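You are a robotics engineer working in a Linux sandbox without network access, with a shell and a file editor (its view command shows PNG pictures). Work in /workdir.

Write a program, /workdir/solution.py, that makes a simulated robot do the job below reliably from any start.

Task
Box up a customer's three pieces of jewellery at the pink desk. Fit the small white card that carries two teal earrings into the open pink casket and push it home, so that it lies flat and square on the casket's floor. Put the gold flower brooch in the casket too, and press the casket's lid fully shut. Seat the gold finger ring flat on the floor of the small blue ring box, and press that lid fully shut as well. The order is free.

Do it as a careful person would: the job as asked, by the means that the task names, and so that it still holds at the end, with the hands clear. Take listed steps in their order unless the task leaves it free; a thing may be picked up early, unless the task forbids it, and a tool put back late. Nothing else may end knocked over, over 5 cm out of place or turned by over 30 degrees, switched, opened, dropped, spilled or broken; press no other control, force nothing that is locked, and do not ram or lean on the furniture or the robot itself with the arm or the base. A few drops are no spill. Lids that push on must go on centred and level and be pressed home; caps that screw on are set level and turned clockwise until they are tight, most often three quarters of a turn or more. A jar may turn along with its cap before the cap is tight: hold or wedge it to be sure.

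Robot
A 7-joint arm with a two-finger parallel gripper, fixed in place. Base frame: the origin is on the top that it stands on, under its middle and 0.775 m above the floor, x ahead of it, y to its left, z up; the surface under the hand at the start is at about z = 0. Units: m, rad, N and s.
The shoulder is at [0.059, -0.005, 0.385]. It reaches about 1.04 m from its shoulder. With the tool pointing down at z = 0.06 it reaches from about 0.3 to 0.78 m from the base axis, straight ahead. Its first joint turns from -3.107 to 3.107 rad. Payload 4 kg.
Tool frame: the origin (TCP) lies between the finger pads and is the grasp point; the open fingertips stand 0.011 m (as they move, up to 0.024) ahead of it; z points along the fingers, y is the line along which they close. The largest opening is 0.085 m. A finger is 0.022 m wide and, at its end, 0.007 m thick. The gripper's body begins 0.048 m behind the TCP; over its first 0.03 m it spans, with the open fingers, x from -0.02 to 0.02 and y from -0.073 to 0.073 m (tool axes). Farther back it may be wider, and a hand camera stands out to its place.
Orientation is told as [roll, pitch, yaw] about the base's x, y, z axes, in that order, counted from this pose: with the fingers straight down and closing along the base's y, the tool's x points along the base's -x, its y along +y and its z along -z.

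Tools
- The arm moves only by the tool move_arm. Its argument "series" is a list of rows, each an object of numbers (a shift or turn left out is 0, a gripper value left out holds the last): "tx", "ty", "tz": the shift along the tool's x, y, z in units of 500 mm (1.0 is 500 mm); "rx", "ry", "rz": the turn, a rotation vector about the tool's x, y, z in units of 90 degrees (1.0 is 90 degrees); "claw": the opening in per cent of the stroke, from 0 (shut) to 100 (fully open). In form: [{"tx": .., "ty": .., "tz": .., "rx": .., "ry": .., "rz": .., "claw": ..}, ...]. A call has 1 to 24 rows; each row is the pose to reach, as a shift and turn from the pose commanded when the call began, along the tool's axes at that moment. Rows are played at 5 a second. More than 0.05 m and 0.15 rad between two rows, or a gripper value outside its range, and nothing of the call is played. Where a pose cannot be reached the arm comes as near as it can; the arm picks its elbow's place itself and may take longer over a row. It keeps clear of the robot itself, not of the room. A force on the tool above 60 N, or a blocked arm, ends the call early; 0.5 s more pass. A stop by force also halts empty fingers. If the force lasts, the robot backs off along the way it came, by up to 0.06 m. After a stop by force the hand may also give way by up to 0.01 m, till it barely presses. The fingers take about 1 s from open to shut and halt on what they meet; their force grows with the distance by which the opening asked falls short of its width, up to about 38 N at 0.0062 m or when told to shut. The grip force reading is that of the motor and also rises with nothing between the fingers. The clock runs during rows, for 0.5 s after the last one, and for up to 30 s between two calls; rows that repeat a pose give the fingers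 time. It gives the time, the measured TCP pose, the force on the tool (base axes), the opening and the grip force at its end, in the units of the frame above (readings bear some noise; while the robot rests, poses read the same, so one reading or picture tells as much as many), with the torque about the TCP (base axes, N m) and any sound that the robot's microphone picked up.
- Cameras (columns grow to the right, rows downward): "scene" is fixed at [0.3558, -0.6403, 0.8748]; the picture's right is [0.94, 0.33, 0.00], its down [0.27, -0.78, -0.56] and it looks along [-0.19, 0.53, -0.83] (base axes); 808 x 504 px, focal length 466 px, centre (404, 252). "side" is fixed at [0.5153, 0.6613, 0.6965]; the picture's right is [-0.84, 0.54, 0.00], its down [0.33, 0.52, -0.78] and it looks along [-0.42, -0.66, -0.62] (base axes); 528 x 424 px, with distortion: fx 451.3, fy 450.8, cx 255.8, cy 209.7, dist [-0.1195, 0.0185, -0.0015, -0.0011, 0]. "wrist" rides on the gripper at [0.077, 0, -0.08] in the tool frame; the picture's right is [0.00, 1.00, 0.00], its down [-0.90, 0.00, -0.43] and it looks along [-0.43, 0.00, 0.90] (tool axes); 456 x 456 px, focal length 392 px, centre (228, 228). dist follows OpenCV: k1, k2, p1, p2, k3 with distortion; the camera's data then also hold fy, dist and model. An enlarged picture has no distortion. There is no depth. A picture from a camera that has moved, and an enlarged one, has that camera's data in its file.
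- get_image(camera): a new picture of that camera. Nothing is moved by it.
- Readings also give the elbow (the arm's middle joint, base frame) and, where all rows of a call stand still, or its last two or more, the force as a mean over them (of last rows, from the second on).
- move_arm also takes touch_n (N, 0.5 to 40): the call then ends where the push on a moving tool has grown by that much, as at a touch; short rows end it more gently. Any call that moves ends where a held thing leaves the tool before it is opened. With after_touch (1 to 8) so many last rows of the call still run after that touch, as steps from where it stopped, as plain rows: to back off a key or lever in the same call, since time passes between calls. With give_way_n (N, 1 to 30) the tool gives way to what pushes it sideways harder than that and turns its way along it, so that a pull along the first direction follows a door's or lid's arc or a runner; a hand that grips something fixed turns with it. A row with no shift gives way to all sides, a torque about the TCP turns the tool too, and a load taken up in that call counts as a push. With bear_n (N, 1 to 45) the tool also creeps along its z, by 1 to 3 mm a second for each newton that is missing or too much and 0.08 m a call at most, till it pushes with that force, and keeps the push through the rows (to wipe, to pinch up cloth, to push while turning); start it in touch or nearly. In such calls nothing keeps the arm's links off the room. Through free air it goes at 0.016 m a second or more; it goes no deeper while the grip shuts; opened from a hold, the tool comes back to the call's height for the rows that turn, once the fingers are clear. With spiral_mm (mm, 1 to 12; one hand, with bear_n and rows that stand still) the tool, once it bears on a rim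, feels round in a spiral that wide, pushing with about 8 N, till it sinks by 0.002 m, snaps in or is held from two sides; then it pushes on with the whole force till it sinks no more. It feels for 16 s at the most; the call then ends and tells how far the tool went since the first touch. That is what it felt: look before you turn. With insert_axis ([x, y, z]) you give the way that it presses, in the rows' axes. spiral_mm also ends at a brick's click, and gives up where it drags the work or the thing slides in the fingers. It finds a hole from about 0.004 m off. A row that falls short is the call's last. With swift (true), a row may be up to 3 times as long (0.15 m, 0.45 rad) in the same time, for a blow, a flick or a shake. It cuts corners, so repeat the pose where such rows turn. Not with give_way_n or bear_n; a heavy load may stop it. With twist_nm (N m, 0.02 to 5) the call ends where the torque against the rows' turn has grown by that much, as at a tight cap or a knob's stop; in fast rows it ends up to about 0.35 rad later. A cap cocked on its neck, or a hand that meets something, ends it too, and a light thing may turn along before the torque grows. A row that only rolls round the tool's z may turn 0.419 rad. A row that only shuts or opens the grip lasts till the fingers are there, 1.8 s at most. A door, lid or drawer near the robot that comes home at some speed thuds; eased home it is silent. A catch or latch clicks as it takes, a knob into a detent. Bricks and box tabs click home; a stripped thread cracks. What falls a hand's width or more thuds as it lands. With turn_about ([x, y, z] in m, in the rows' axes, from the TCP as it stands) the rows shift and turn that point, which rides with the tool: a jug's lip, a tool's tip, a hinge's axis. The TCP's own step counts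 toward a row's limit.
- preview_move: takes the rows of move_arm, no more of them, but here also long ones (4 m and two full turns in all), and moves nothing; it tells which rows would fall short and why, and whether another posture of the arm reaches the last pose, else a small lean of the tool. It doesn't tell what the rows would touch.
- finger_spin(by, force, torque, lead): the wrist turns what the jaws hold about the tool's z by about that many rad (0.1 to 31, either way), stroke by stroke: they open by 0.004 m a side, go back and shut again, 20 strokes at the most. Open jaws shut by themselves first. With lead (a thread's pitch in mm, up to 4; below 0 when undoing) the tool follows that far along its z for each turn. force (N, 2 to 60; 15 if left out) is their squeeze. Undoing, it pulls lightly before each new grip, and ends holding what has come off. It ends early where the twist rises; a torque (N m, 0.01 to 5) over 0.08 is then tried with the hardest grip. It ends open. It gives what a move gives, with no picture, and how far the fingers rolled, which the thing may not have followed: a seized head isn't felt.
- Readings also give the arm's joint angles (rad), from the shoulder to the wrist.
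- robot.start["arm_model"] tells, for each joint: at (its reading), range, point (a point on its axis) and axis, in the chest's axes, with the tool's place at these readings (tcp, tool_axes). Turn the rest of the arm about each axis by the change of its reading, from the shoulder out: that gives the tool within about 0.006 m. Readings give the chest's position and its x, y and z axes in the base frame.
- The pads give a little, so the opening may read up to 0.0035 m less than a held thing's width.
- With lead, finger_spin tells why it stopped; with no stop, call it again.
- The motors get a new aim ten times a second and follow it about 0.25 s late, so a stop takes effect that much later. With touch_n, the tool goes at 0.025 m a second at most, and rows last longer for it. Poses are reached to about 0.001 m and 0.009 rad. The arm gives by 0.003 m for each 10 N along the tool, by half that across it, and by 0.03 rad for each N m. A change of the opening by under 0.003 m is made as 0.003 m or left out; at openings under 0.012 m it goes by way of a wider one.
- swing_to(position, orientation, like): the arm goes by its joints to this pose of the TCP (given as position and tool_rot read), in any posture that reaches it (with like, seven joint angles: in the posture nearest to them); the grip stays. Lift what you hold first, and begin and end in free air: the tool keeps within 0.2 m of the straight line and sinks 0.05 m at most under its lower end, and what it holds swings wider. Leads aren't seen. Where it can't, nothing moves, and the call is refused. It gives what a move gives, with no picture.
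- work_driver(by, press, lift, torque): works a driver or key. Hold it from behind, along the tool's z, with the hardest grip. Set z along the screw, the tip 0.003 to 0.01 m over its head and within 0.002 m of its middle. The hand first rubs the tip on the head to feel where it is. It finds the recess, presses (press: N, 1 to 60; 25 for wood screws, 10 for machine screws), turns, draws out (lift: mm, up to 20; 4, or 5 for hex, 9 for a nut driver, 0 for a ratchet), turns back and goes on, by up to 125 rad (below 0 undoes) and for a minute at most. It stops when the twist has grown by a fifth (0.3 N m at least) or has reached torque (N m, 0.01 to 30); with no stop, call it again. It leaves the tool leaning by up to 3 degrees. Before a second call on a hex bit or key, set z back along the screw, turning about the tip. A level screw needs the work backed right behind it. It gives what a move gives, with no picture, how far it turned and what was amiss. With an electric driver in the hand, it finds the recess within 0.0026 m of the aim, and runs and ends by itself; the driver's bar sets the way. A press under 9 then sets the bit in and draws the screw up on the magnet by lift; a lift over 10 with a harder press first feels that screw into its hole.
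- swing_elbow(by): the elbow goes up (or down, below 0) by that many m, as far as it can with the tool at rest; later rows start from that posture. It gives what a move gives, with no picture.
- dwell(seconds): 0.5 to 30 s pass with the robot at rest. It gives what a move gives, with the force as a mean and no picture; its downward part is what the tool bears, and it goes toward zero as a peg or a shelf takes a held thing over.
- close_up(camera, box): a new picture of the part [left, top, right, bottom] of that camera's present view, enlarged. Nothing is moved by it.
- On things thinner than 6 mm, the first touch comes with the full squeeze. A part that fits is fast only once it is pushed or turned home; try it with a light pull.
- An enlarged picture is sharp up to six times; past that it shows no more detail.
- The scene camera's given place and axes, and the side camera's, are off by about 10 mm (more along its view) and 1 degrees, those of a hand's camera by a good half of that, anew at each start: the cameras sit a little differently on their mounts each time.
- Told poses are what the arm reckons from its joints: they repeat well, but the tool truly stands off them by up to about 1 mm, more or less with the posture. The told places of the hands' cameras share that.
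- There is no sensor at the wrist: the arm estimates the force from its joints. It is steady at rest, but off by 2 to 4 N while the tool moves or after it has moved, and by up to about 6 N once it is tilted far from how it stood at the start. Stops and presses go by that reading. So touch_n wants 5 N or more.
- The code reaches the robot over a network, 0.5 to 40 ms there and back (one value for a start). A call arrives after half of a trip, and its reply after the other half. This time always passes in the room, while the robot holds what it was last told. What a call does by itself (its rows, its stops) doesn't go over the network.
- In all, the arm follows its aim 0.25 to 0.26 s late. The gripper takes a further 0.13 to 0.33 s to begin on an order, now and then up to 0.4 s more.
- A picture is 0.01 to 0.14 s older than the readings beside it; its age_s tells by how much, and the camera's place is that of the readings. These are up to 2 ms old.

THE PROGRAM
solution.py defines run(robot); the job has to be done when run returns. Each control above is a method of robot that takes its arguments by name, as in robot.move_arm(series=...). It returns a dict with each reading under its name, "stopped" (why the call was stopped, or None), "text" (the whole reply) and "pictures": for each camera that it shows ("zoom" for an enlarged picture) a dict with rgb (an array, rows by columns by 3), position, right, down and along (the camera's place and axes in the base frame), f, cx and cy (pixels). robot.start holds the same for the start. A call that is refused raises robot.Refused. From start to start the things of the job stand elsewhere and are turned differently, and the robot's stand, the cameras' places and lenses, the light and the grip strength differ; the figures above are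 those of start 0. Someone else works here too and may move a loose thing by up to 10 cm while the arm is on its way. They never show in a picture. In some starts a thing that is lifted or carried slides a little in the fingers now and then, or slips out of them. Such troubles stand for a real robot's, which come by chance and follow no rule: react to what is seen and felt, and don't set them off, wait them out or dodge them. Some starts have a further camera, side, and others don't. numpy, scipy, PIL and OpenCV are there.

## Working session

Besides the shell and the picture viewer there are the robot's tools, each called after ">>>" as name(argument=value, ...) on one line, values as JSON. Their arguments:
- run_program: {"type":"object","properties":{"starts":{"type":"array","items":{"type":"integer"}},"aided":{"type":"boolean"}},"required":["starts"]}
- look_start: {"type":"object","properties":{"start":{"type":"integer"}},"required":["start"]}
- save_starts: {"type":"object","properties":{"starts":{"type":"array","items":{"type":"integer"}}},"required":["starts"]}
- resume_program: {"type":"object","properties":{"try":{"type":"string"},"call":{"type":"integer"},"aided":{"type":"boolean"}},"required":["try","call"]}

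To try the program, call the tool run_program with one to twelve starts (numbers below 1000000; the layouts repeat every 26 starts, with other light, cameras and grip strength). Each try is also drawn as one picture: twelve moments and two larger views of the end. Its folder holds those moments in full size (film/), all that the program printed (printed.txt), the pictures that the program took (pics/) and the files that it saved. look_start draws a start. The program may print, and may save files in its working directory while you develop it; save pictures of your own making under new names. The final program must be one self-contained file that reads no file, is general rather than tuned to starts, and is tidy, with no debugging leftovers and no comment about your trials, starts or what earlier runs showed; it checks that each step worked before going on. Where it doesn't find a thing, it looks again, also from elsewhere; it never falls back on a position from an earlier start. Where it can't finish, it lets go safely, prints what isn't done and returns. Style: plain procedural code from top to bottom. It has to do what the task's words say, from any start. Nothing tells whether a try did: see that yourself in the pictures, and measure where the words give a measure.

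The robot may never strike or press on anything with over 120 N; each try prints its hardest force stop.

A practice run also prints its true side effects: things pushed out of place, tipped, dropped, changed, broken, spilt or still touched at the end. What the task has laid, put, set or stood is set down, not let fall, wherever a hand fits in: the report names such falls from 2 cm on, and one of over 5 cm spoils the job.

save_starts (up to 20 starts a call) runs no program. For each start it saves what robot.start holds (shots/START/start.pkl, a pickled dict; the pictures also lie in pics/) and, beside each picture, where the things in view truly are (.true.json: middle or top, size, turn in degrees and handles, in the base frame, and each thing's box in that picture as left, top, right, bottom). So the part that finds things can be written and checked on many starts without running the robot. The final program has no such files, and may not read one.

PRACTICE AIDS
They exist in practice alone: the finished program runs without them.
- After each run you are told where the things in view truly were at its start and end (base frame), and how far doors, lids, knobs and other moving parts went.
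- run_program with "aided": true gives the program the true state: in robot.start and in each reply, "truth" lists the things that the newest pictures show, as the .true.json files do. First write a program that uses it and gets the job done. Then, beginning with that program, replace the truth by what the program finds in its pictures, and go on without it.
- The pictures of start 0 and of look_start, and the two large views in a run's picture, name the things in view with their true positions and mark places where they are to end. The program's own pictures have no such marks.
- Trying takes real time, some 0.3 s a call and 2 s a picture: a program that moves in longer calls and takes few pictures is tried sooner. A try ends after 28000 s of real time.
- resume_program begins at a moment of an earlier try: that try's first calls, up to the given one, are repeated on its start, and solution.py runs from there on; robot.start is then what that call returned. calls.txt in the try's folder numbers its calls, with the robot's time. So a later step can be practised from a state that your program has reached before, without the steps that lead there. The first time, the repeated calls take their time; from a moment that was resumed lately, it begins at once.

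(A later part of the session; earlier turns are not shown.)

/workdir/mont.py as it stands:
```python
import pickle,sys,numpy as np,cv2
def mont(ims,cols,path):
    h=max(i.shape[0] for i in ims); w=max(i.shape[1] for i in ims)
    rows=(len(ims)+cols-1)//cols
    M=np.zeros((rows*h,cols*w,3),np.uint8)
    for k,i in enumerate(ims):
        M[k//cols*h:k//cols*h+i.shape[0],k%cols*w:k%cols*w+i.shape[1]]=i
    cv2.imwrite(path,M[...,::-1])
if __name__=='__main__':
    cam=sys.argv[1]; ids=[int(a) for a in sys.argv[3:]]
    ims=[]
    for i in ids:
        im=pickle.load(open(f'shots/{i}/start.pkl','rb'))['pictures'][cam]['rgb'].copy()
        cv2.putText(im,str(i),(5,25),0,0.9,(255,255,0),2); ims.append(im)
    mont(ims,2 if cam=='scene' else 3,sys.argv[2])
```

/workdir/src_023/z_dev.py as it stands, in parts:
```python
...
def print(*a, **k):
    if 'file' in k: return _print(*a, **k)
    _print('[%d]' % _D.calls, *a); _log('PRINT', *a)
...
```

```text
truly, at the start (base frame, m): drop earring card middle [0.316, -0.262, 0.005], turned 145.0 degrees; pink trinket casket top [0.283, -0.099, 0.024], turned -45.0 degrees; flower brooch middle [0.294, 0.181, 0.005], turned 44.0 degrees; pink trinket casket lid middle [0.327, -0.055, 0.078], turned to 100.0 degrees (shut 0.0, open 100.0); finger ring middle [0.263, -0.226, 0.003], turned 102.0 degrees; blue ring box top [0.403, -0.191, 0.012], turned -135.0 degrees; blue ring box lid middle [0.431, -0.219, 0.043], turned to 100.0 degrees (shut 0.0, open 100.0); marker cap middle [0.497, 0.114, 0.164], turned -135.0 degrees; pompom pen middle [0.508, 0.153, 0.103], turned -135.0 degrees; pencil middle [0.527, 0.124, 0.079], turned -135.0 degrees; marker pen middle [0.497, 0.114, 0.087], turned -135.0 degrees; wire bead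 necklace middle [0.643, -0.03, 0.163], turned 155.0 degrees; pen pot middle [0.506, 0.134, 0.055], turned -135.0 degrees; wire bead necklace middle [0.709, -0.006, 0.181], turned 65.0 degrees; wire bead necklace middle [0.7, -0.026, 0.181], turned 65.0 degrees; lattice basket middle [0.424, 0.194, 0.061], turned -135.0 degrees
truly, at the end (base frame, m): drop earring card middle [0.314, -0.188, 0.005], turned 139.0 degrees; pink trinket casket top [0.281, -0.094, 0.024], turned -48.0 degrees; flower brooch middle [0.256, -0.069, 0.029], turned -24.0 degrees; pink trinket casket lid middle [0.328, -0.052, 0.078], turned to 100.0 degrees (shut 0.0, open 100.0); finger ring middle [0.402, -0.191, 0.015], turned 137.0 degrees; blue ring box top [0.403, -0.191, 0.012], turned -135.0 degrees; blue ring box lid middle [0.403, -0.191, 0.033], turned to -0.0 degrees (shut 0.0, open 100.0); marker cap middle [0.497, 0.114, 0.164], turned -135.0 degrees; pompom pen middle [0.508, 0.153, 0.103], turned -135.0 degrees; hand gel cap middle [0.569, -0.11, 0.097], turned -135.0 degrees; wire bead necklace middle [0.643, -0.03, 0.163], turned 155.0 degrees; marker pen middle [0.497, 0.114, 0.087], turned -135.0 degrees; card terminal ok key middle [0.389, -0.031, 0.02], slid to -0.0 (shut 0.0, open 0.003); card terminal middle [0.442, -0.046, 0.021], turned -127.0 degrees; pencil middle [0.527, 0.124, 0.079], turned -135.0 degrees; size marker middle [0.455, 0.026, 0.009], turned -115.0 degrees
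truly, parts that move: pink trinket casket lid turns from 0 (shut) to 100 (open) degrees: 100 at the start, 94.5 to 100 on the way, 100 at the end; blue ring box lid turns from 0 (shut) to 100 (open) degrees: 100 at the start, -0 to 100 on the way, -0 at the end; card terminal ok key slides from 0 (shut) to 3 (open) mm: -0 at the start, -0 to -0 on the way, -0 at the end; cash register seven key slides from 0 (shut) to 3 (open) mm: -0 at the start, -0 to -0 on the way, -0 at the end; cash register four key slides from 0 (shut) to 3 (open) mm: -0 at the start, -0 to -0 on the way, -0 at the end; cash register eight key slides from 0 (shut) to 3 (open) mm: -0 at the start, -0 to -0 on the way, -0 at the end; pink desk middle drawer slides from 0 (shut) to 220 (open) mm: 0 at the start, 0 to 0 on the way, 0 at the end; cash register one key slides from 0 (shut) to 3 (open) mm: -0 at the start, -0 to -0 on the way, -0 at the end
pack: the card slipped out of the fingers
pack: the fingers met something over the card
pack: the fingers met something over the card
pack: the fingers met something over the card
pack: the fingers met something over the card
pack: the fingers met something over the card
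pack: the fingers met something over the card
pack: the arm could not reach its pose
Not done: the card is not packed; the casket is not shut.

start 115: the program ran to its end; ended at 12 s after 10 calls; force stops 0; side effects: none; picture: runs/025_start115/film.png
truly, at the start (base frame, m): drop earring card middle [0.281, -0.347, 0.005], turned 52.0 degrees; pink trinket casket top [0.283, -0.099, 0.024], turned -45.0 degrees; flower brooch middle [0.271, 0.291, 0.005], turned -82.0 degrees; pink trinket casket lid middle [0.327, -0.055, 0.078], turned to 100.0 degrees (shut 0.0, open 100.0); finger ring middle [0.187, -0.218, 0.003], turned -121.0 degrees; blue ring box top [0.403, -0.191, 0.012], turned -135.0 degrees; blue ring box lid middle [0.431, -0.219, 0.043], turned to 100.0 degrees (shut 0.0, open 100.0); church picture tile middle [0.431, -0.384, 0.14], turned -133.0 degrees; cash register one key middle [0.47, -0.463, 0.129], slid to -0.0 (shut 0.0, open 0.003); cash register four key middle [0.5, -0.433, 0.142], slid to -0.0 (shut 0.0, open 0.003); cash register seven key middle [0.529, -0.403, 0.155], slid to -0.0 (shut 0.0, open 0.003); cash register two key middle [0.499, -0.492, 0.129], slid to -0.0 (shut 0.0, open 0.003); cash register five key middle [0.529, -0.462, 0.142], slid to -0.0 (shut 0.0, open 0.003); owl picture tile middle [0.509, -0.306, 0.14], turned -138.0 degrees; cash register eight key middle [0.559, -0.433, 0.155], slid to -0.0 (shut 0.0, open 0.003); cash register three key middle [0.529, -0.521, 0.129], slid to -0.0 (shut 0.0, open 0.003)
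truly, at the end (base frame, m): drop earring card middle [0.281, -0.347, 0.005], turned 52.0 degrees; pink trinket casket top [0.283, -0.099, 0.024], turned -45.0 degrees; flower brooch middle [0.271, 0.291, 0.005], turned -82.0 degrees; pink trinket casket lid middle [0.327, -0.055, 0.078], turned to 100.0 degrees (shut 0.0, open 100.0); finger ring middle [0.187, -0.218, 0.003], turned -121.0 degrees; blue ring box top [0.403, -0.191, 0.012], turned -135.0 degrees; blue ring box lid middle [0.431, -0.219, 0.043], turned to 100.0 degrees (shut 0.0, open 100.0); church picture tile middle [0.431, -0.384, 0.14], turned -133.0 degrees; trinket casket middle [0.283, -0.099, 0.02], turned -45.0 degrees
truly, parts that move: pink trinket casket lid turns from 0 (shut) to 100 (open) degrees: 100 at the start, 100 to 100 on the way, 100 at the end; blue ring box lid turns from 0 (shut) to 100 (open) degrees: 100 at the start, 100 to 100 on the way, 100 at the end; cash register one key slides from 0 (shut) to 3 (open) mm: -0 at the start, -0 to -0 on the way, -0 at the end; cash register four key slides from 0 (shut) to 3 (open) mm: -0 at the start, -0 to -0 on the way, -0 at the end; cash register seven key slides from 0 (shut) to 3 (open) mm: -0 at the start, -0 to -0 on the way, -0 at the end; cash register two key slides from 0 (shut) to 3 (open) mm: -0 at the start, -0 to -0 on the way, -0 at the end; cash register five key slides from 0 (shut) to 3 (open) mm: -0 at the start, -0 to -0 on the way, -0 at the end; cash register eight key slides from 0 (shut) to 3 (open) mm: -0 at the start, -0 to -0 on the way, -0 at the end
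  return _methods._mean(a, axis=axis, dtype=dtype,
  ret = um.true_divide(
survey: the fingers did not stand out against the desk
survey: the fingers did not stand out against the desk
Not done: the desk could not be surveyed, so nothing was packed.

start 116: the program ran to its end; ended at 306 s after 178 calls; force stops 0; side effects: none; picture: runs/025_start116/film.png
truly, at the start (base frame, m): drop earring card middle [0.248, -0.257, 0.005], turned -175.0 degrees; pink trinket casket top [0.283, -0.099, 0.024], turned -45.0 degrees; flower brooch middle [0.152, 0.151, 0.005], turned -36.0 degrees; pink trinket casket lid middle [0.327, -0.055, 0.078], turned to 100.0 degrees (shut 0.0, open 100.0); finger ring middle [0.175, -0.233, 0.003], turned -131.0 degrees; blue ring box top [0.403, -0.191, 0.012], turned -135.0 degrees; blue ring box lid middle [0.431, -0.219, 0.043], turned to 100.0 degrees (shut 0.0, open 100.0); church picture tile middle [0.431, -0.384, 0.14], turned -133.0 degrees; cash register four key middle [0.5, -0.433, 0.142], slid to -0.0 (shut 0.0, open 0.003); cash register one key middle [0.47, -0.463, 0.129], slid to -0.0 (shut 0.0, open 0.003); owl picture tile middle [0.509, -0.306, 0.14], turned -138.0 degrees; cash register seven key middle [0.53, -0.403, 0.155], slid to -0.0 (shut 0.0, open 0.003); lace box lid middle [0.492, -0.306, 0.082], turned -133.0 degrees; cash register five key middle [0.529, -0.462, 0.142], slid to -0.0 (shut 0.0, open 0.003); cash register two key middle [0.5, -0.492, 0.129], slid to -0.0 (shut 0.0, open 0.003); cash register eight key middle [0.559, -0.433, 0.155], slid to -0.0 (shut 0.0, open 0.003)
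truly, at the end (base frame, m): drop earring card middle [0.291, -0.108, 0.029], turned 134.0 degrees; pink trinket casket top [0.283, -0.099, 0.024], turned -45.0 degrees; flower brooch middle [0.26, -0.075, 0.029], turned -158.0 degrees; pink trinket casket lid middle [0.283, -0.099, 0.057], turned to -0.0 degrees (shut 0.0, open 100.0); blue ring box top [0.404, -0.19, 0.012], turned -135.0 degrees; blue ring box lid middle [0.403, -0.19, 0.033], turned to -0.0 degrees (shut 0.0, open 100.0); trinket casket middle [0.283, -0.099, 0.02], turned -45.0 degrees; card terminal ok key middle [0.389, -0.031, 0.02], slid to -0.0 (shut 0.0, open 0.003); ring box middle [0.404, -0.19, 0.01], turned -135.0 degrees; card terminal middle [0.442, -0.046, 0.021], turned -127.0 degrees; marker cap middle [0.497, 0.114, 0.164], turned -135.0 degrees; owl picture tile middle [0.509, -0.306, 0.14], turned -138.0 degrees; size marker middle [0.411, 0.05, 0.009], turned -85.0 degrees; hand gel cap middle [0.569, -0.11, 0.097], turned -135.0 degrees; size marker middle [0.455, 0.026, 0.009], turned -115.0 degrees; church picture tile middle [0.431, -0.384, 0.14], turned -133.0 degrees
truly, parts that move: pink trinket casket lid turns from 0 (shut) to 100 (open) degrees: 100 at the start, -0 to 100 on the way, -0 at the end; blue ring box lid turns from 0 (shut) to 100 (open) degrees: 100 at the start, -0 to 100 on the way, -0 at the end; cash register four key slides from 0 (shut) to 3 (open) mm: -0 at the start, -0 to -0 on the way, -0 at the end; cash register one key slides from 0 (shut) to 3 (open) mm: -0 at the start, -0 to -0 on the way, -0 at the end; cash register seven key slides from 0 (shut) to 3 (open) mm: -0 at the start, -0 to -0 on the way, -0 at the end; cash register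 five key slides from 0 (shut) to 3 (open) mm: -0 at the start, -0 to -0 on the way, -0 at the end; cash register two key slides from 0 (shut) to 3 (open) mm: -0 at the start, -0 to -0 on the way, -0 at the end; cash register eight key slides from 0 (shut) to 3 (open) mm: -0 at the start, -0 to -0 on the way, -0 at the end
All three pieces are packed and both lids are shut.

start 117: the program ran to its end; ended at 310 s after 172 calls; force stops 0; side effects: none; picture: runs/025_start117/film.png
truly, at the start (base frame, m): drop earring card middle [0.326, -0.309, 0.005], turned 139.0 degrees; pink trinket casket top [0.283, -0.099, 0.024], turned -45.0 degrees; flower brooch middle [0.177, -0.025, 0.005], turned -177.0 degrees; pink trinket casket lid middle [0.327, -0.055, 0.078], turned to 100.0 degrees (shut 0.0, open 100.0); finger ring middle [0.156, -0.223, 0.003], turned 115.0 degrees; blue ring box top [0.403, -0.191, 0.012], turned -135.0 degrees; blue ring box lid middle [0.431, -0.219, 0.043], turned to 100.0 degrees (shut 0.0, open 100.0); church picture tile middle [0.431, -0.384, 0.14], turned -133.0 degrees; owl picture tile middle [0.509, -0.306, 0.14], turned -138.0 degrees; cash register seven key middle [0.53, -0.403, 0.155], slid to -0.0 (shut 0.0, open 0.003); cash register four key middle [0.5, -0.433, 0.142], slid to -0.0 (shut 0.0, open 0.003); cash register eight key middle [0.559, -0.433, 0.155], slid to -0.0 (shut 0.0, open 0.003); cash register one key middle [0.47, -0.463, 0.129], slid to -0.0 (shut 0.0, open 0.003); cash register five key middle [0.529, -0.462, 0.142], slid to -0.0 (shut 0.0, open 0.003); lace box lid middle [0.492, -0.306, 0.082], turned -133.0 degrees; rose picture tile middle [0.586, -0.229, 0.14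], turned -127.0 degrees
truly, at the end (base frame, m): drop earring card middle [0.292, -0.107, 0.029], turned 135.0 degrees; pink trinket casket top [0.283, -0.099, 0.024], turned -45.0 degrees; flower brooch middle [0.255, -0.076, 0.029], turned 24.0 degrees; pink trinket casket lid middle [0.283, -0.099, 0.057], turned to -0.0 degrees (shut 0.0, open 100.0); finger ring middle [0.401, -0.191, 0.015], turned -135.0 degrees; blue ring box top [0.402, -0.191, 0.012], turned -135.0 degrees; blue ring box lid middle [0.402, -0.191, 0.033], turned to -0.0 degrees (shut 0.0, open 100.0); trinket casket middle [0.283, -0.099, 0.02], turned -45.0 degrees; card terminal ok key middle [0.389, -0.031, 0.02], slid to -0.0 (shut 0.0, open 0.003); ring box middle [0.402, -0.191, 0.01], turned -135.0 degrees; card terminal middle [0.442, -0.046, 0.021], turned -127.0 degrees; marker cap middle [0.497, 0.114, 0.164], turned -135.0 degrees; owl picture tile middle [0.509, -0.306, 0.14], turned -138.0 degrees; size marker middle [0.411, 0.05, 0.009], turned -85.0 degrees; hand gel cap middle [0.569, -0.11, 0.097], turned -135.0 degrees; church picture tile middle [0.431, -0.384, 0.14], turned -133.0 degrees
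truly, parts that move: pink trinket casket lid turns from 0 (shut) to 100 (open) degrees: 100 at the start, -0 to 100 on the way, -0 at the end; blue ring box lid turns from 0 (shut) to 100 (open) degrees: 100 at the start, -0 to 100 on the way, -0 at the end; cash register seven key slides from 0 (shut) to 3 (open) mm: -0 at the start, -0 to -0 on the way, -0 at the end; cash register four key slides from 0 (shut) to 3 (open) mm: -0 at the start, -0 to -0 on the way, -0 at the end; cash register eight key slides from 0 (shut) to 3 (open) mm: -0 at the start, -0 to -0 on the way, -0 at the end; cash register one key slides from 0 (shut) to 3 (open) mm: -0 at the start, -0 to -0 on the way, -0 at the end; cash register five key slides from 0 (shut) to 3 (open) mm: -0 at the start, -0 to -0 on the way, -0 at the end; card terminal ok key slides from 0 (shut) to 3 (open) mm: -0 at the start, -0 to -0 on the way, -0 at the end
All three pieces are packed and both lids are shut.

start 118: the program ran to its end; ended at 291 s after 191 calls; force stops 0; side effects: none; picture: runs/025_start118/film.png
truly, at the start (base frame, m): drop earring card middle [0.226, -0.291, 0.005], turned -56.0 degrees; pink trinket casket top [0.283, -0.099, 0.024], turned -45.0 degrees; flower brooch middle [0.162, -0.011, 0.005], turned 111.0 degrees; pink trinket casket lid middle [0.327, -0.055, 0.078], turned to 100.0 degrees (shut 0.0, open 100.0); finger ring middle [0.153, -0.271, 0.003], turned 53.0 degrees; blue ring box top [0.403, -0.191, 0.012], turned -135.0 degrees; blue ring box lid middle [0.431, -0.219, 0.043], turned to 100.0 degrees (shut 0.0, open 100.0); church picture tile middle [0.431, -0.384, 0.14], turned -133.0 degrees; cash register one key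 middle [0.47, -0.463, 0.129], slid to -0.0 (shut 0.0, open 0.003); cash register four key middle [0.5, -0.433, 0.142], slid to -0.0 (shut 0.0, open 0.003); cash register seven key middle [0.53, -0.403, 0.155], slid to -0.0 (shut 0.0, open 0.003); cash register two key middle [0.5, -0.492, 0.129], slid to -0.0 (shut 0.0, open 0.003); owl picture tile middle [0.509, -0.306, 0.14], turned -138.0 degrees; cash register five key middle [0.529, -0.462, 0.142], slid to -0.0 (shut 0.0, open 0.003); cash register eight key middle [0.559, -0.433, 0.155], slid to -0.0 (shut 0.0, open 0.003); cash register three key middle [0.529, -0.521, 0.129], slid to -0.0 (shut 0.0, open 0.003)
truly, at the end (base frame, m): drop earring card middle [0.29, -0.107, 0.029], turned -43.0 degrees; pink trinket casket top [0.283, -0.099, 0.024], turned -44.0 degrees; flower brooch middle [0.254, -0.077, 0.029], turned -21.0 degrees; pink trinket casket lid middle [0.283, -0.099, 0.057], turned to -0.0 degrees (shut 0.0, open 100.0); finger ring middle [0.402, -0.193, 0.015], turned 127.0 degrees; blue ring box top [0.402, -0.192, 0.012], turned -135.0 degrees; blue ring box lid middle [0.402, -0.191, 0.033], turned to -0.0 degrees (shut 0.0, open 100.0); trinket casket middle [0.283, -0.099, 0.02], turned -44.0 degrees; card terminal ok key middle [0.389, -0.031, 0.02], slid to -0.0 (shut 0.0, open 0.003); ring box middle [0.402, -0.192, 0.01], turned -135.0 degrees; card terminal middle [0.442, -0.046, 0.021], turned -127.0 degrees; marker cap middle [0.497, 0.114, 0.164], turned -135.0 degrees; owl picture tile middle [0.509, -0.306, 0.14], turned -138.0 degrees; size marker middle [0.411, 0.05, 0.009], turned -85.0 degrees; hand gel cap middle [0.569, -0.11, 0.097], turned -135.0 degrees; size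 marker middle [0.455, 0.026, 0.009], turned -115.0 degrees
truly, parts that move: pink trinket casket lid turns from 0 (shut) to 100 (open) degrees: 100 at the start, -0 to 100 on the way, -0 at the end; blue ring box lid turns from 0 (shut) to 100 (open) degrees: 100 at the start, -0 to 100 on the way, -0 at the end; cash register one key slides from 0 (shut) to 3 (open) mm: -0 at the start, -0 to -0 on the way, -0 at the end; cash register four key slides from 0 (shut) to 3 (open) mm: -0 at the start, -0 to -0 on the way, -0 at the end; cash register seven key slides from 0 (shut) to 3 (open) mm: -0 at the start, -0 to -0 on the way, -0 at the end; cash register two key slides from 0 (shut) to 3 (open) mm: -0 at the start, -0 to -0 on the way, -0 at the end; cash register five key slides from 0 (shut) to 3 (open) mm: -0 at the start, -0 to -0 on the way, -0 at the end; cash register eight key slides from 0 (shut) to 3 (open) mm: -0 at the start, -0 to -0 on the way, -0 at the end
All three pieces are packed and both lids are shut.

start 119: the program did not end by itself; ended at 190 s after 129 calls; force stops 0; side effects: none; picture: runs/025_start119/film.png
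truly, at the start (base frame, m): drop earring card middle [-0.001, -0.259, 0.005], turned 126.0 degrees; pink trinket casket top [0.13, -0.27, 0.024], turned -90.0 degrees; flower brooch middle [0.296, -0.197, 0.005], turned -148.0 degrees; pink trinket casket lid middle [0.193, -0.27, 0.078], turned to 100.0 degrees (shut 0.0, open 100.0); finger ring middle [0.155, -0.368, 0.003], turned 48.0 degrees; blue ring box top [0.15, -0.42, 0.012], turned 180.0 degrees; blue ring box lid middle [0.15, -0.46, 0.043], turned to 100.0 degrees (shut 0.0, open 100.0); marker cap middle [0.432, -0.271, 0.164], turned 180.0 degrees; pompom pen middle [0.467, -0.251, 0.103], turned 180.0 degrees; wire bead necklace middle [0.433, -0.476, 0.163], turned 110.0 degrees; pencil middle [0.46, -0.285, 0.079], turned 180.0 degrees; marker pen middle [0.432, -0.271, 0.087], turned 180.0 degrees; wire bead necklace middle [0.497, -0.506, 0.181], turned 20.0 degrees; wire bead necklace middle [0.476, -0.514, 0.181], turned 20.0 degrees; pen pot middle [0.452, -0.263, 0.055], turned 180.0 degrees; wire bead necklace middle [0.423, -0.533, 0.172], turned -160.0 degrees
truly, at the end (base frame, m): drop earring card middle [-0.001, -0.259, 0.005], turned 126.0 degrees; pink trinket casket top [0.13, -0.27, 0.024], turned -90.0 degrees; flower brooch middle [0.286, -0.119, 0.005], turned -146.0 degrees; pink trinket casket lid middle [0.193, -0.27, 0.078], turned to 100.0 degrees (shut 0.0, open 100.0); finger ring middle [0.151, -0.42, 0.015], turned 40.0 degrees; blue ring box top [0.15, -0.421, 0.012], turned 180.0 degrees; blue ring box lid middle [0.15, -0.42, 0.033], turned to -0.0 degrees (shut 0.0, open 100.0); nail varnish middle [0.386, -0.145, 0.04], turned 178.0 degrees; gold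 hair clip middle [0.282, 0.105, 0.006], turned -92.0 degrees; nail varnish middle [0.42, -0.145, 0.04], turned -178.0 degrees; nail varnish middle [0.387, -0.181, 0.04], turned 180.0 degrees; lattice basket middle [0.437, -0.163, 0.061], turned 180.0 degrees; nail varnish middle [0.421, -0.181, 0.04], turned -178.0 degrees; nail varnish middle [0.455, -0.145, 0.04], turned -178.0 degrees; marker cap middle [0.432, -0.271, 0.164], turned 180.0 degrees; nail varnish middle [0.454, -0.181, 0.04], turned -180.0 degrees
truly, parts that move: pink trinket casket lid turns from 0 (shut) to 100 (open) degrees: 100 at the start, 100 to 100 on the way, 100 at the end; blue ring box lid turns from 0 (shut) to 100 (open) degrees: 100 at the start, -0 to 100 on the way, -0 at the end; card terminal ok key slides from 0 (shut) to 3 (open) mm: -0 at the start, -0 to -0 on the way, -0 at the end; cash register seven key slides from 0 (shut) to 3 (open) mm: -0 at the start, -0 to -0 on the way, -0 at the end; cash register four key slides from 0 (shut) to 3 (open) mm: -0 at the start, -0 to -0 on the way, -0 at the end; cash register one key slides from 0 (shut) to 3 (open) mm: -0 at the start, -0 to -0 on the way, -0 at the end; cash register eight key slides from 0 (shut) to 3 (open) mm: -0 at the start, -0 to -0 on the way, -0 at the end; pink desk middle drawer slides from 0 (shut) to 220 (open) mm: 0 at the start, 0 to 0 on the way, 0 at the end
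pack: the fingers closed to 0 mm, which is not the brooch

start 120: the program ran to its end; ended at 334 s after 187 calls; force stops 0; side effects: none; picture: runs/025_start120/film.png
truly, at the start (base frame, m): drop earring card middle [0.224, -0.378, 0.005], turned -30.0 degrees; pink trinket casket top [0.283, -0.099, 0.024], turned -45.0 degrees; flower brooch middle [0.254, 0.313, 0.005], turned 164.0 degrees; pink trinket casket lid middle [0.327, -0.055, 0.078], turned to 100.0 degrees (shut 0.0, open 100.0); finger ring middle [0.262, -0.442, 0.003], turned 42.0 degrees; blue ring box top [0.403, -0.191, 0.012], turned -135.0 degrees; blue ring box lid middle [0.431, -0.219, 0.043], turned to 100.0 degrees (shut 0.0, open 100.0); church picture tile middle [0.431, -0.384, 0.14], turned -133.0 degrees; owl picture tile middle [0.509, -0.306, 0.14], turned -138.0 degrees; cash register four key middle [0.5, -0.433, 0.142], slid to -0.0 (shut 0.0, open 0.003); cash register seven key middle [0.53, -0.403, 0.155], slid to -0.0 (shut 0.0, open 0.003); cash register one key middle [0.47, -0.463, 0.129], slid to -0.0 (shut 0.0, open 0.003); lace box lid middle [0.492, -0.306, 0.082], turned -133.0 degrees; cash register five key middle [0.529, -0.462, 0.142], slid to -0.0 (shut 0.0, open 0.003); cash register eight key middle [0.559, -0.433, 0.155], slid to -0.0 (shut 0.0, open 0.003); cash register two key middle [0.5, -0.492, 0.129], slid to -0.0 (shut 0.0, open 0.003)
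truly, at the end (base frame, m): drop earring card middle [0.291, -0.108, 0.029], turned -45.0 degrees; pink trinket casket top [0.283, -0.099, 0.024], turned -45.0 degrees; flower brooch middle [0.263, -0.072, 0.029], turned 68.0 degrees; pink trinket casket lid middle [0.283, -0.099, 0.057], turned to -0.0 degrees (shut 0.0, open 100.0); finger ring middle [0.413, -0.197, 0.019], turned 105.0 degrees; blue ring box top [0.406, -0.191, 0.012], turned -135.0 degrees; blue ring box lid middle [0.405, -0.191, 0.033], turned to -0.0 degrees (shut 0.0, open 100.0); trinket casket middle [0.283, -0.099, 0.02], turned -45.0 degrees; card terminal ok key middle [0.389, -0.031, 0.02], slid to -0.0 (shut 0.0, open 0.003); ring box middle [0.406, -0.191, 0.01], turned -135.0 degrees; card terminal middle [0.442, -0.046, 0.021], turned -127.0 degrees; marker cap middle [0.497, 0.114, 0.164], turned -135.0 degrees; owl picture tile middle [0.509, -0.306, 0.14], turned -138.0 degrees; size marker middle [0.411, 0.05, 0.009], turned -85.0 degrees; hand gel cap middle [0.569, -0.11, 0.097], turned -135.0 degrees; size marker middle [0.455, 0.026, 0.009], turned -115.0 degrees
truly, parts that move: pink trinket casket lid turns from 0 (shut) to 100 (open) degrees: 100 at the start, -0 to 100 on the way, -0 at the end; blue ring box lid turns from 0 (shut) to 100 (open) degrees: 100 at the start, -0 to 100 on the way, -0 at the end; cash register four key slides from 0 (shut) to 3 (open) mm: -0 at the start, -0 to -0 on the way, -0 at the end; cash register seven key slides from 0 (shut) to 3 (open) mm: -0 at the start, -0 to -0 on the way, -0 at the end; cash register one key slides from 0 (shut) to 3 (open) mm: -0 at the start, -0 to -0 on the way, -0 at the end; cash register five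 key slides from 0 (shut) to 3 (open) mm: -0 at the start, -0 to -0 on the way, -0 at the end; cash register eight key slides from 0 (shut) to 3 (open) mm: -0 at the start, -0 to -0 on the way, -0 at the end; cash register two key slides from 0 (shut) to 3 (open) mm: -0 at the start, -0 to -0 on the way, -0 at the end
All three pieces are packed and both lids are shut.

start 121: the program ran to its end; ended at 310 s after 172 calls; force stops 0; side effects: none; picture: runs/025_start121/film.png
truly, at the start (base frame, m): drop earring card middle [0.226, -0.285, 0.005], turned -95.0 degrees; pink trinket casket top [0.283, -0.099, 0.024], turned -45.0 degrees; flower brooch middle [0.263, 0.25, 0.005], turned 77.0 degrees; pink trinket casket lid middle [0.327, -0.055, 0.078], turned to 100.0 degrees (shut 0.0, open 100.0); finger ring middle [0.365, -0.499, 0.003], turned -11.0 degrees; blue ring box top [0.403, -0.191, 0.012], turned -135.0 degrees; blue ring box lid middle [0.431, -0.219, 0.043], turned to 100.0 degrees (shut 0.0, open 100.0); owl picture tile middle [0.509, -0.306, 0.14], turned -138.0 degrees; church picture tile middle [0.431, -0.384, 0.14], turned -133.0 degrees; cash register seven key middle [0.53, -0.403, 0.155], slid to -0.0 (shut 0.0, open 0.003); rose picture tile middle [0.586, -0.229, 0.14], turned -127.0 degrees; cash register four key middle [0.5, -0.433, 0.142], slid to -0.0 (shut 0.0, open 0.003); cash register eight key middle [0.559, -0.433, 0.155], slid to -0.0 (shut 0.0, open 0.003); lace box lid middle [0.492, -0.306, 0.082], turned -133.0 degrees; cash register five key middle [0.529, -0.462, 0.142], slid to -0.0 (shut 0.0, open 0.003); cash register one key middle [0.47, -0.463, 0.129], slid to -0.0 (shut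 0.0, open 0.003)
truly, at the end (base frame, m): drop earring card middle [0.292, -0.108, 0.029], turned -45.0 degrees; pink trinket casket top [0.283, -0.099, 0.024], turned -45.0 degrees; flower brooch middle [0.26, -0.076, 0.029], turned -22.0 degrees; pink trinket casket lid middle [0.283, -0.099, 0.057], turned to -0.0 degrees (shut 0.0, open 100.0); blue ring box top [0.403, -0.191, 0.012], turned -135.0 degrees; blue ring box lid middle [0.403, -0.191, 0.033], turned to -0.0 degrees (shut 0.0, open 100.0); trinket casket middle [0.283, -0.099, 0.02], turned -45.0 degrees; card terminal ok key middle [0.389, -0.031, 0.02], slid to -0.0 (shut 0.0, open 0.003); ring box middle [0.403, -0.191, 0.01], turned -135.0 degrees; card terminal middle [0.442, -0.046, 0.021], turned -127.0 degrees; marker cap middle [0.497, 0.114, 0.164], turned -135.0 degrees; owl picture tile middle [0.509, -0.306, 0.14], turned -138.0 degrees; size marker middle [0.411, 0.05, 0.009], turned -85.0 degrees; hand gel cap middle [0.569, -0.11, 0.097], turned -135.0 degrees; size marker middle [0.455, 0.026, 0.009], turned -115.0 degrees; church picture tile middle [0.431, -0.384, 0.14], turned -133.0 degrees
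truly, parts that move: pink trinket casket lid turns from 0 (shut) to 100 (open) degrees: 100 at the start, -0 to 100 on the way, -0 at the end; blue ring box lid turns from 0 (shut) to 100 (open) degrees: 100 at the start, -0 to 100 on the way, -0 at the end; cash register seven key slides from 0 (shut) to 3 (open) mm: -0 at the start, -0 to -0 on the way, -0 at the end; cash register four key slides from 0 (shut) to 3 (open) mm: -0 at the start, -0 to -0 on the way, -0 at the end; cash register eight key slides from 0 (shut) to 3 (open) mm: -0 at the start, -0 to -0 on the way, -0 at the end; cash register five key slides from 0 (shut) to 3 (open) mm: -0 at the start, -0 to -0 on the way, -0 at the end; cash register one key slides from 0 (shut) to 3 (open) mm: -0 at the start, -0 to -0 on the way, -0 at the end; card terminal ok key slides from 0 (shut) to 3 (open) mm: -0 at the start, -0 to -0 on the way, -0 at the end
All three pieces are packed and both lids are shut.

start 122: the program ran to its end; ended at 354 s after 215 calls; force stops 0; side effects: none; picture: runs/025_start122/film.png
truly, at the start (base frame, m): drop earring card middle [0.301, -0.44, 0.005], turned -144.0 degrees; pink trinket casket top [0.283, -0.099, 0.024], turned -45.0 degrees; flower brooch middle [0.173, 0.049, 0.005], turned 111.0 degrees; pink trinket casket lid middle [0.327, -0.055, 0.078], turned to 100.0 degrees (shut 0.0, open 100.0); finger ring middle [0.185, -0.329, 0.003], turned 53.0 degrees; blue ring box top [0.403, -0.191, 0.012], turned -135.0 degrees; blue ring box lid middle [0.431, -0.219, 0.043], turned to 100.0 degrees (shut 0.0, open 100.0); marker cap middle [0.497, 0.114, 0.164], turned -135.0 degrees; pompom pen middle [0.508, 0.153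, 0.103], turned -135.0 degrees; wire bead necklace middle [0.643, -0.03, 0.163], turned 155.0 degrees; wire bead necklace middle [0.7, -0.026, 0.181], turned 65.0 degrees; wire bead necklace middle [0.709, -0.006, 0.181], turned 65.0 degrees; wire bead necklace middle [0.676, -0.077, 0.172], turned -115.0 degrees; pencil middle [0.527, 0.124, 0.079], turned -135.0 degrees; marker pen middle [0.497, 0.114, 0.087], turned -135.0 degrees; wire bead necklace middle [0.667, -0.097, 0.163], turned -115.0 degrees
truly, at the end (base frame, m): drop earring card middle [0.291, -0.107, 0.029], turned 135.0 degrees; pink trinket casket top [0.283, -0.099, 0.024], turned -45.0 degrees; flower brooch middle [0.259, -0.076, 0.029], turned -29.0 degrees; pink trinket casket lid middle [0.283, -0.099, 0.057], turned to -0.0 degrees (shut 0.0, open 100.0); finger ring middle [0.402, -0.189, 0.015], turned 105.0 degrees; blue ring box top [0.403, -0.191, 0.012], turned -135.0 degrees; blue ring box lid middle [0.403, -0.19, 0.033], turned to -0.0 degrees (shut 0.0, open 100.0); trinket casket middle [0.283, -0.099, 0.02], turned -45.0 degrees; card terminal ok key middle [0.389, -0.031, 0.02], slid to -0.0 (shut 0.0, open 0.003); ring box middle [0.403, -0.191, 0.01], turned -135.0 degrees; card terminal middle [0.442, -0.046, 0.021], turned -127.0 degrees; marker cap middle [0.497, 0.114, 0.164], turned -135.0 degrees; owl picture tile middle [0.509, -0.306, 0.14], turned -138.0 degrees; size marker middle [0.411, 0.05, 0.009], turned -85.0 degrees; hand gel cap middle [0.569, -0.11, 0.097], turned -135.0 degrees; size marker middle [0.455, 0.026, 0.009], turned -115.0 degrees
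truly, parts that move: pink trinket casket lid turns from 0 (shut) to 100 (open) degrees: 100 at the start, -0 to 100 on the way, -0 at the end; blue ring box lid turns from 0 (shut) to 100 (open) degrees: 100 at the start, -0 to 100 on the way, -0 at the end; card terminal ok key slides from 0 (shut) to 3 (open) mm: -0 at the start, -0 to -0 on the way, -0 at the end; cash register seven key slides from 0 (shut) to 3 (open) mm: -0 at the start, -0 to -0 on the way, -0 at the end; cash register four key slides from 0 (shut) to 3 (open) mm: -0 at the start, -0 to -0 on the way, -0 at the end; cash register eight key slides from 0 (shut) to 3 (open) mm: -0 at the start, -0 to -0 on the way, -0 at the end; cash register one key slides from 0 (shut) to 3 (open) mm: -0 at the start, -0 to -0 on the way, -0 at the end; cash register two key slides from 0 (shut) to 3 (open) mm: -0 at the start, -0 to -0 on the way, -0 at the end
pack: the fingers closed to 0 mm, which is not the brooch
All three pieces are packed and both lids are shut.
```

```bash
cd /workdir
ls runs/025_start119 runs/025_start115/pics; tail -12 runs/025_start119/calls.txt | cut -c1-200; cat runs/025_start119/printed.txt; ls runs/025_start119/pics | wc -l; ls runs/025_start119/pics | tail -12; ls runs/025_start114/pics | wc -l; free -g; nproc; ulimit -a | grep -i mem
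```

```text
runs/025_start115/pics:
000_scene.json
000_scene.png
000_side.json
000_side.png
000_wrist.json
000_wrist.png
005_wrist.json
005_wrist.png
007_wrist.json
007_wrist.png
012_wrist.json
012_wrist.png

runs/025_start119:
calls.txt
film
film.png
pics
printed.txt
solution.py
118 181.7 s get_image
119 181.8 s close_up
120 184.1 s move_arm
121 184.8 s move_arm
122 184.8 s get_image
123 185.0 s close_up
124 187.2 s move_arm
125 187.2 s get_image
126 187.3 s close_up
127 189.9 s move_arm
128 190.0 s get_image
129 190.2 s close_up
pack: the fingers closed to 0 mm, which is not the brooch
86
147_wrist.json
147_wrist.png
148_zoom.json
148_zoom.png
150_wrist.json
150_wrist.png
151_zoom.json
151_zoom.png
153_wrist.json
153_wrist.png
154_zoom.json
154_zoom.png
126
               total        used        free      shared  buff/cache   available
Mem:               3           0           3           0           0           3
Swap:              0           0           0
2
max locked memory           (kbytes, -l) 8192
max memory size             (kbytes, -m) unlimited
virtual memory              (kbytes, -v) unlimited
```

```bash
cd /workdir; cat mm.py; tail -32 runs/025_start119/calls.txt | tr '\n' ';'; echo; cd runs/025_start119/pics; python3 ../../../mm.py ../../../v/a.png 6 $(ls *.png | tail -12); cd /workdir; python3 -c "
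import cv2; a=cv2.imread('v/a.png'); print(a.shape); cv2.imwrite('v/a.png',cv2.resize(a,None,fx=1400/a.shape[1],fy=1400/a.shape[1],interpolation=cv2.INTER_AREA))"; python3 -c "
import cv2,glob
for f in sorted(glob.glob('/workdir/runs/025_start119/pics/*.png'))[-4:]: print(f, cv2.imread(f).shape)"
```

```text
import sys,cv2,numpy as np
from mont import mont
out=sys.argv[1]; cols=int(sys.argv[2]); 
ims=[]
for f in sys.argv[3:]:
    im=cv2.imread(f)[...,::-1].copy()
    cv2.putText(im,f.split('/')[-1][:-4],(5,20),0,0.6,(255,255,0),2); ims.append(im)
print([i.shape for i in ims])
mont(ims,cols,out)
98 147.8 s move_arm;99 148.7 s preview_move;100 150.0 s move_arm;101 155.3 s move_arm;102 156.4 s move_arm;103 157.6 s swing_elbow;104 159.9 s move_arm;105 161.5 s move_arm;106 161.5 s close_up;107 162.3 s move_arm;108 165.4 s move_arm;109 168.7 s move_arm;110 169.4 s move_arm;111 171.1 s move_arm;112 172.9 s move_arm;113 174.4 s move_arm;114 176.9 s move_arm;115 178.3 s move_arm;116 180.0 s move_arm;117 181.7 s swing_elbow;118 181.7 s get_image;119 181.8 s close_up;120 184.1 s move_arm;121 184.8 s move_arm;122 184.8 s get_image;123 185.0 s close_up;124 187.2 s move_arm;125 187.2 s get_image;126 187.3 s close_up;127 189.9 s move_arm;128 190.0 s get_image;129 190.2 s close_up;
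[(456, 456, 3), (456, 456, 3), (456, 456, 3), (456, 456, 3), (456, 456, 3), (456, 456, 3), (456, 456, 3), (456, 456, 3), (456, 456, 3), (456, 456, 3), (456, 456, 3), (456, 456, 3)]
(912, 2736, 3)
/workdir/runs/025_start119/pics/150_wrist.png (456, 456, 3)
/workdir/runs/025_start119/pics/151_zoom.png (456, 456, 3)
/workdir/runs/025_start119/pics/153_wrist.png (456, 456, 3)
/workdir/runs/025_start119/pics/154_zoom.png (456, 456, 3)
```

View /workdir/v/a.png

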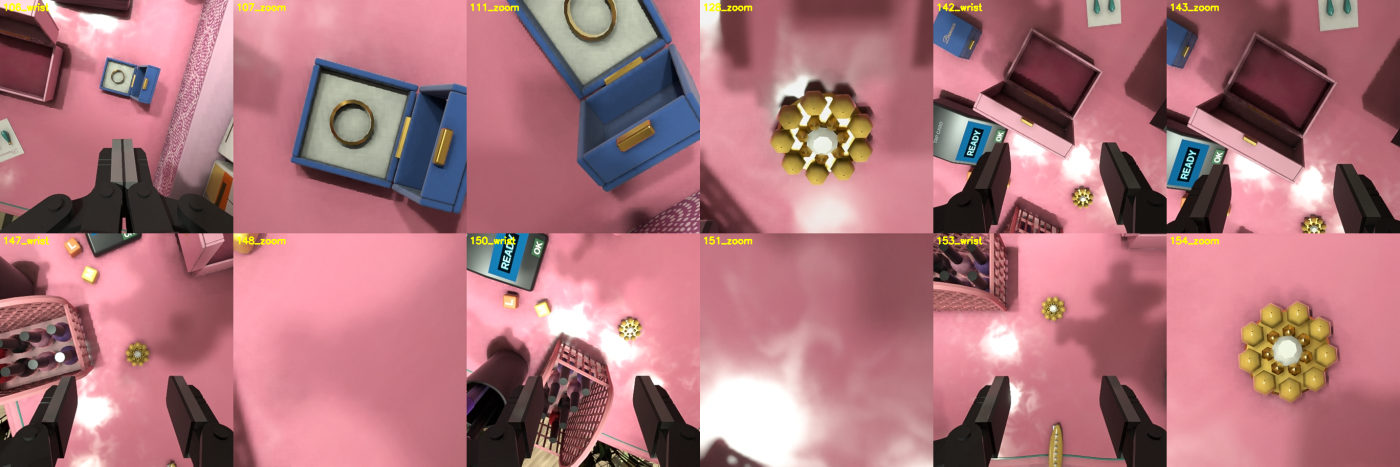

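```bash
cd /workdir/runs/025_start115/pics; python3 ../../../mm.py ../../../v/b.png 4 000_wrist.png 005_wrist.png 007_wrist.png 012_wrist.png; cd /workdir; python3 -c "
import cv2; a=cv2.imread('v/b.png'); cv2.imwrite('v/b.png',cv2.resize(a,None,fx=1200/a.shape[1],fy=1200/a.shape[1],interpolation=cv2.INTER_AREA))"
```

```text
[(456, 456, 3), (456, 456, 3), (456, 456, 3), (456, 456, 3)]
```

View /workdir/v/b.png

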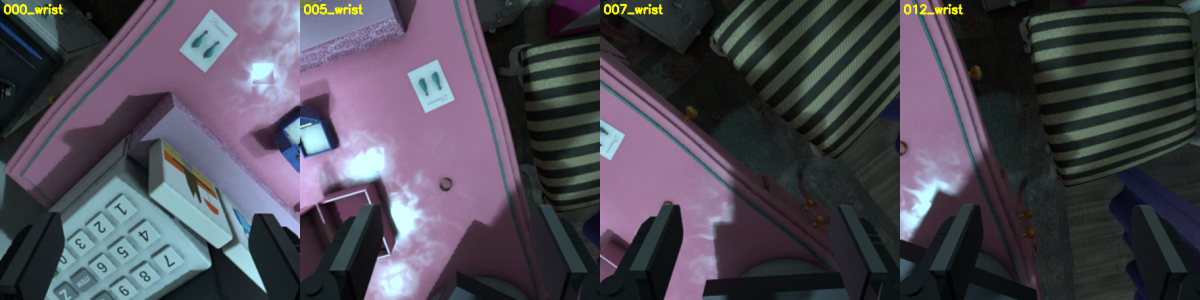

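>>> save_starts(starts=[200,201,202,203,204,205,206,207,208,209,210,211,212,213,214,215,216,217,218,219])

```text
shots/200: start.pkl, pics/000_scene.true.json, pics/000_wrist.true.json, pics/000_side.true.json
shots/201: start.pkl, pics/000_scene.true.json, pics/000_wrist.true.json, pics/000_side.true.json
shots/202: start.pkl, pics/000_scene.true.json, pics/000_wrist.true.json, pics/000_side.true.json
shots/203: start.pkl, pics/000_scene.true.json, pics/000_wrist.true.json, pics/000_side.true.json
shots/204: start.pkl, pics/000_scene.true.json, pics/000_wrist.true.json, pics/000_side.true.json
shots/205: start.pkl, pics/000_scene.true.json, pics/000_wrist.true.json, pics/000_side.true.json
shots/206: start.pkl, pics/000_scene.true.json, pics/000_wrist.true.json, pics/000_side.true.json
shots/207: start.pkl, pics/000_scene.true.json, pics/000_wrist.true.json, pics/000_side.true.json
shots/208: start.pkl, pics/000_scene.true.json, pics/000_wrist.true.json, pics/000_side.true.json
shots/209: start.pkl, pics/000_scene.true.json, pics/000_wrist.true.json, pics/000_side.true.json
shots/210: start.pkl, pics/000_scene.true.json, pics/000_wrist.true.json, pics/000_side.true.json
shots/211: start.pkl, pics/000_scene.true.json, pics/000_wrist.true.json, pics/000_side.true.json
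shots/212: start.pkl, pics/000_scene.true.json, pics/000_wrist.true.json, pics/000_side.true.json
shots/213: start.pkl, pics/000_scene.true.json, pics/000_wrist.true.json, pics/000_side.true.json
shots/214: start.pkl, pics/000_scene.true.json, pics/000_wrist.true.json, pics/000_side.true.json
shots/215: start.pkl, pics/000_scene.true.json, pics/000_wrist.true.json, pics/000_side.true.json
shots/216: start.pkl, pics/000_scene.true.json, pics/000_wrist.true.json, pics/000_side.true.json
shots/217: start.pkl, pics/000_scene.true.json, pics/000_wrist.true.json, pics/000_side.true.json
shots/218: start.pkl, pics/000_scene.true.json, pics/000_wrist.true.json, pics/000_side.true.json
shots/219: start.pkl, pics/000_scene.true.json, pics/000_wrist.true.json, pics/000_side.true.json
```

```bash
cd /workdir; ls shots | tr '\n' ' '; ls shots/200 shots/200/pics; cat mont.py
```

```text
0 1 10 11 12 13 14 15 16 17 18 19 2 20 200 201 202 203 204 205 206 207 208 209 21 210 211 212 213 214 215 216 217 218 219 22 23 24 25 26 27 28 29 3 30 31 32 33 34 35 36 37 38 39 4 5 6 7 8 9 shots/200:
pics
start.pkl

shots/200/pics:
000_scene.json
000_scene.png
000_scene.true.json
000_side.json
000_side.png
000_side.true.json
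000_wrist.json
000_wrist.png
000_wrist.true.json
import pickle,sys,numpy as np,cv2
def mont(ims,cols,path):
    h=max(i.shape[0] for i in ims); w=max(i.shape[1] for i in ims)
    rows=(len(ims)+cols-1)//cols
    M=np.zeros((rows*h,cols*w,3),np.uint8)
    for k,i in enumerate(ims):
        M[k//cols*h:k//cols*h+i.shape[0],k%cols*w:k%cols*w+i.shape[1]]=i
    cv2.imwrite(path,M[...,::-1])
if __name__=='__main__':
    cam=sys.argv[1]; ids=[int(a) for a in sys.argv[3:]]
    ims=[]
    for i in ids:
        im=pickle.load(open(f'shots/{i}/start.pkl','rb'))['pictures'][cam]['rgb'].copy()
        cv2.putText(im,str(i),(5,25),0,0.9,(255,255,0),2); ims.append(im)
    mont(ims,2 if cam=='scene' else 3,sys.argv[2])
```

>>> save_starts(starts=[220,221,222,223,224,225,226,227,228,229,230,231,232,233,234,235,236,237,238,239])

```text
shots/220: start.pkl, pics/000_scene.true.json, pics/000_wrist.true.json, pics/000_side.true.json
shots/221: start.pkl, pics/000_scene.true.json, pics/000_wrist.true.json, pics/000_side.true.json
shots/222: start.pkl, pics/000_scene.true.json, pics/000_wrist.true.json, pics/000_side.true.json
shots/223: start.pkl, pics/000_scene.true.json, pics/000_wrist.true.json, pics/000_side.true.json
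shots/224: start.pkl, pics/000_scene.true.json, pics/000_wrist.true.json, pics/000_side.true.json
shots/225: start.pkl, pics/000_scene.true.json, pics/000_wrist.true.json, pics/000_side.true.json
shots/226: start.pkl, pics/000_scene.true.json, pics/000_wrist.true.json, pics/000_side.true.json
shots/227: start.pkl, pics/000_scene.true.json, pics/000_wrist.true.json, pics/000_side.true.json
shots/228: start.pkl, pics/000_scene.true.json, pics/000_wrist.true.json, pics/000_side.true.json
shots/229: start.pkl, pics/000_scene.true.json, pics/000_wrist.true.json, pics/000_side.true.json
shots/230: start.pkl, pics/000_scene.true.json, pics/000_wrist.true.json, pics/000_side.true.json
shots/231: start.pkl, pics/000_scene.true.json, pics/000_wrist.true.json, pics/000_side.true.json
shots/232: start.pkl, pics/000_scene.true.json, pics/000_wrist.true.json, pics/000_side.true.json
shots/233: start.pkl, pics/000_scene.true.json, pics/000_wrist.true.json, pics/000_side.true.json
shots/234: start.pkl, pics/000_scene.true.json, pics/000_wrist.true.json, pics/000_side.true.json
shots/235: start.pkl, pics/000_scene.true.json, pics/000_wrist.true.json, pics/000_side.true.json
shots/236: start.pkl, pics/000_scene.true.json, pics/000_wrist.true.json, pics/000_side.true.json
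shots/237: start.pkl, pics/000_scene.true.json, pics/000_wrist.true.json, pics/000_side.true.json
shots/238: start.pkl, pics/000_scene.true.json, pics/000_wrist.true.json, pics/000_side.true.json
shots/239: start.pkl, pics/000_scene.true.json, pics/000_wrist.true.json, pics/000_side.true.json
```

>>> save_starts(starts=[240,241,242,243,244,245,246,247,248,249,250,251,252,253,254,255,256,257,258,259])

```text
shots/240: start.pkl, pics/000_scene.true.json, pics/000_wrist.true.json, pics/000_side.true.json
shots/241: start.pkl, pics/000_scene.true.json, pics/000_wrist.true.json, pics/000_side.true.json
shots/242: start.pkl, pics/000_scene.true.json, pics/000_wrist.true.json, pics/000_side.true.json
shots/243: start.pkl, pics/000_scene.true.json, pics/000_wrist.true.json, pics/000_side.true.json
shots/244: start.pkl, pics/000_scene.true.json, pics/000_wrist.true.json, pics/000_side.true.json
shots/245: start.pkl, pics/000_scene.true.json, pics/000_wrist.true.json, pics/000_side.true.json
shots/246: start.pkl, pics/000_scene.true.json, pics/000_wrist.true.json, pics/000_side.true.json
shots/247: start.pkl, pics/000_scene.true.json, pics/000_wrist.true.json, pics/000_side.true.json
shots/248: start.pkl, pics/000_scene.true.json, pics/000_wrist.true.json, pics/000_side.true.json
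shots/249: start.pkl, pics/000_scene.true.json, pics/000_wrist.true.json, pics/000_side.true.json
shots/250: start.pkl, pics/000_scene.true.json, pics/000_wrist.true.json, pics/000_side.true.json
shots/251: start.pkl, pics/000_scene.true.json, pics/000_wrist.true.json, pics/000_side.true.json
shots/252: start.pkl, pics/000_scene.true.json, pics/000_wrist.true.json, pics/000_side.true.json
shots/253: start.pkl, pics/000_scene.true.json, pics/000_wrist.true.json, pics/000_side.true.json
shots/254: start.pkl, pics/000_scene.true.json, pics/000_wrist.true.json, pics/000_side.true.json
shots/255: start.pkl, pics/000_scene.true.json, pics/000_wrist.true.json, pics/000_side.true.json
shots/256: start.pkl, pics/000_scene.true.json, pics/000_wrist.true.json, pics/000_side.true.json
shots/257: start.pkl, pics/000_scene.true.json, pics/000_wrist.true.json, pics/000_side.true.json
shots/258: start.pkl, pics/000_scene.true.json, pics/000_wrist.true.json, pics/000_side.true.json
shots/259: start.pkl, pics/000_scene.true.json, pics/000_wrist.true.json, pics/000_side.true.json
```

>>> save_starts(starts=[260,261,262,263,264,265,266,267,268,269,270,271,272,273,274,275,276,277,278,115])

```text
shots/260: start.pkl, pics/000_scene.true.json, pics/000_wrist.true.json, pics/000_side.true.json
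shots/261: start.pkl, pics/000_scene.true.json, pics/000_wrist.true.json, pics/000_side.true.json
shots/262: start.pkl, pics/000_scene.true.json, pics/000_wrist.true.json, pics/000_side.true.json
shots/263: start.pkl, pics/000_scene.true.json, pics/000_wrist.true.json, pics/000_side.true.json
shots/264: start.pkl, pics/000_scene.true.json, pics/000_wrist.true.json, pics/000_side.true.json
shots/265: start.pkl, pics/000_scene.true.json, pics/000_wrist.true.json, pics/000_side.true.json
shots/266: start.pkl, pics/000_scene.true.json, pics/000_wrist.true.json, pics/000_side.true.json
shots/267: start.pkl, pics/000_scene.true.json, pics/000_wrist.true.json, pics/000_side.true.json
shots/268: start.pkl, pics/000_scene.true.json, pics/000_wrist.true.json, pics/000_side.true.json
shots/269: start.pkl, pics/000_scene.true.json, pics/000_wrist.true.json, pics/000_side.true.json
shots/270: start.pkl, pics/000_scene.true.json, pics/000_wrist.true.json, pics/000_side.true.json
shots/271: start.pkl, pics/000_scene.true.json, pics/000_wrist.true.json, pics/000_side.true.json
shots/272: start.pkl, pics/000_scene.true.json, pics/000_wrist.true.json, pics/000_side.true.json
shots/273: start.pkl, pics/000_scene.true.json, pics/000_wrist.true.json, pics/000_side.true.json
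shots/274: start.pkl, pics/000_scene.true.json, pics/000_wrist.true.json, pics/000_side.true.json
shots/275: start.pkl, pics/000_scene.true.json, pics/000_wrist.true.json, pics/000_side.true.json
shots/276: start.pkl, pics/000_scene.true.json, pics/000_wrist.true.json, pics/000_side.true.json
shots/277: start.pkl, pics/000_scene.true.json, pics/000_wrist.true.json, pics/000_side.true.json
shots/278: start.pkl, pics/000_scene.true.json, pics/000_wrist.true.json, pics/000_side.true.json
shots/115: start.pkl, pics/000_scene.true.json, pics/000_wrist.true.json, pics/000_side.true.json
```

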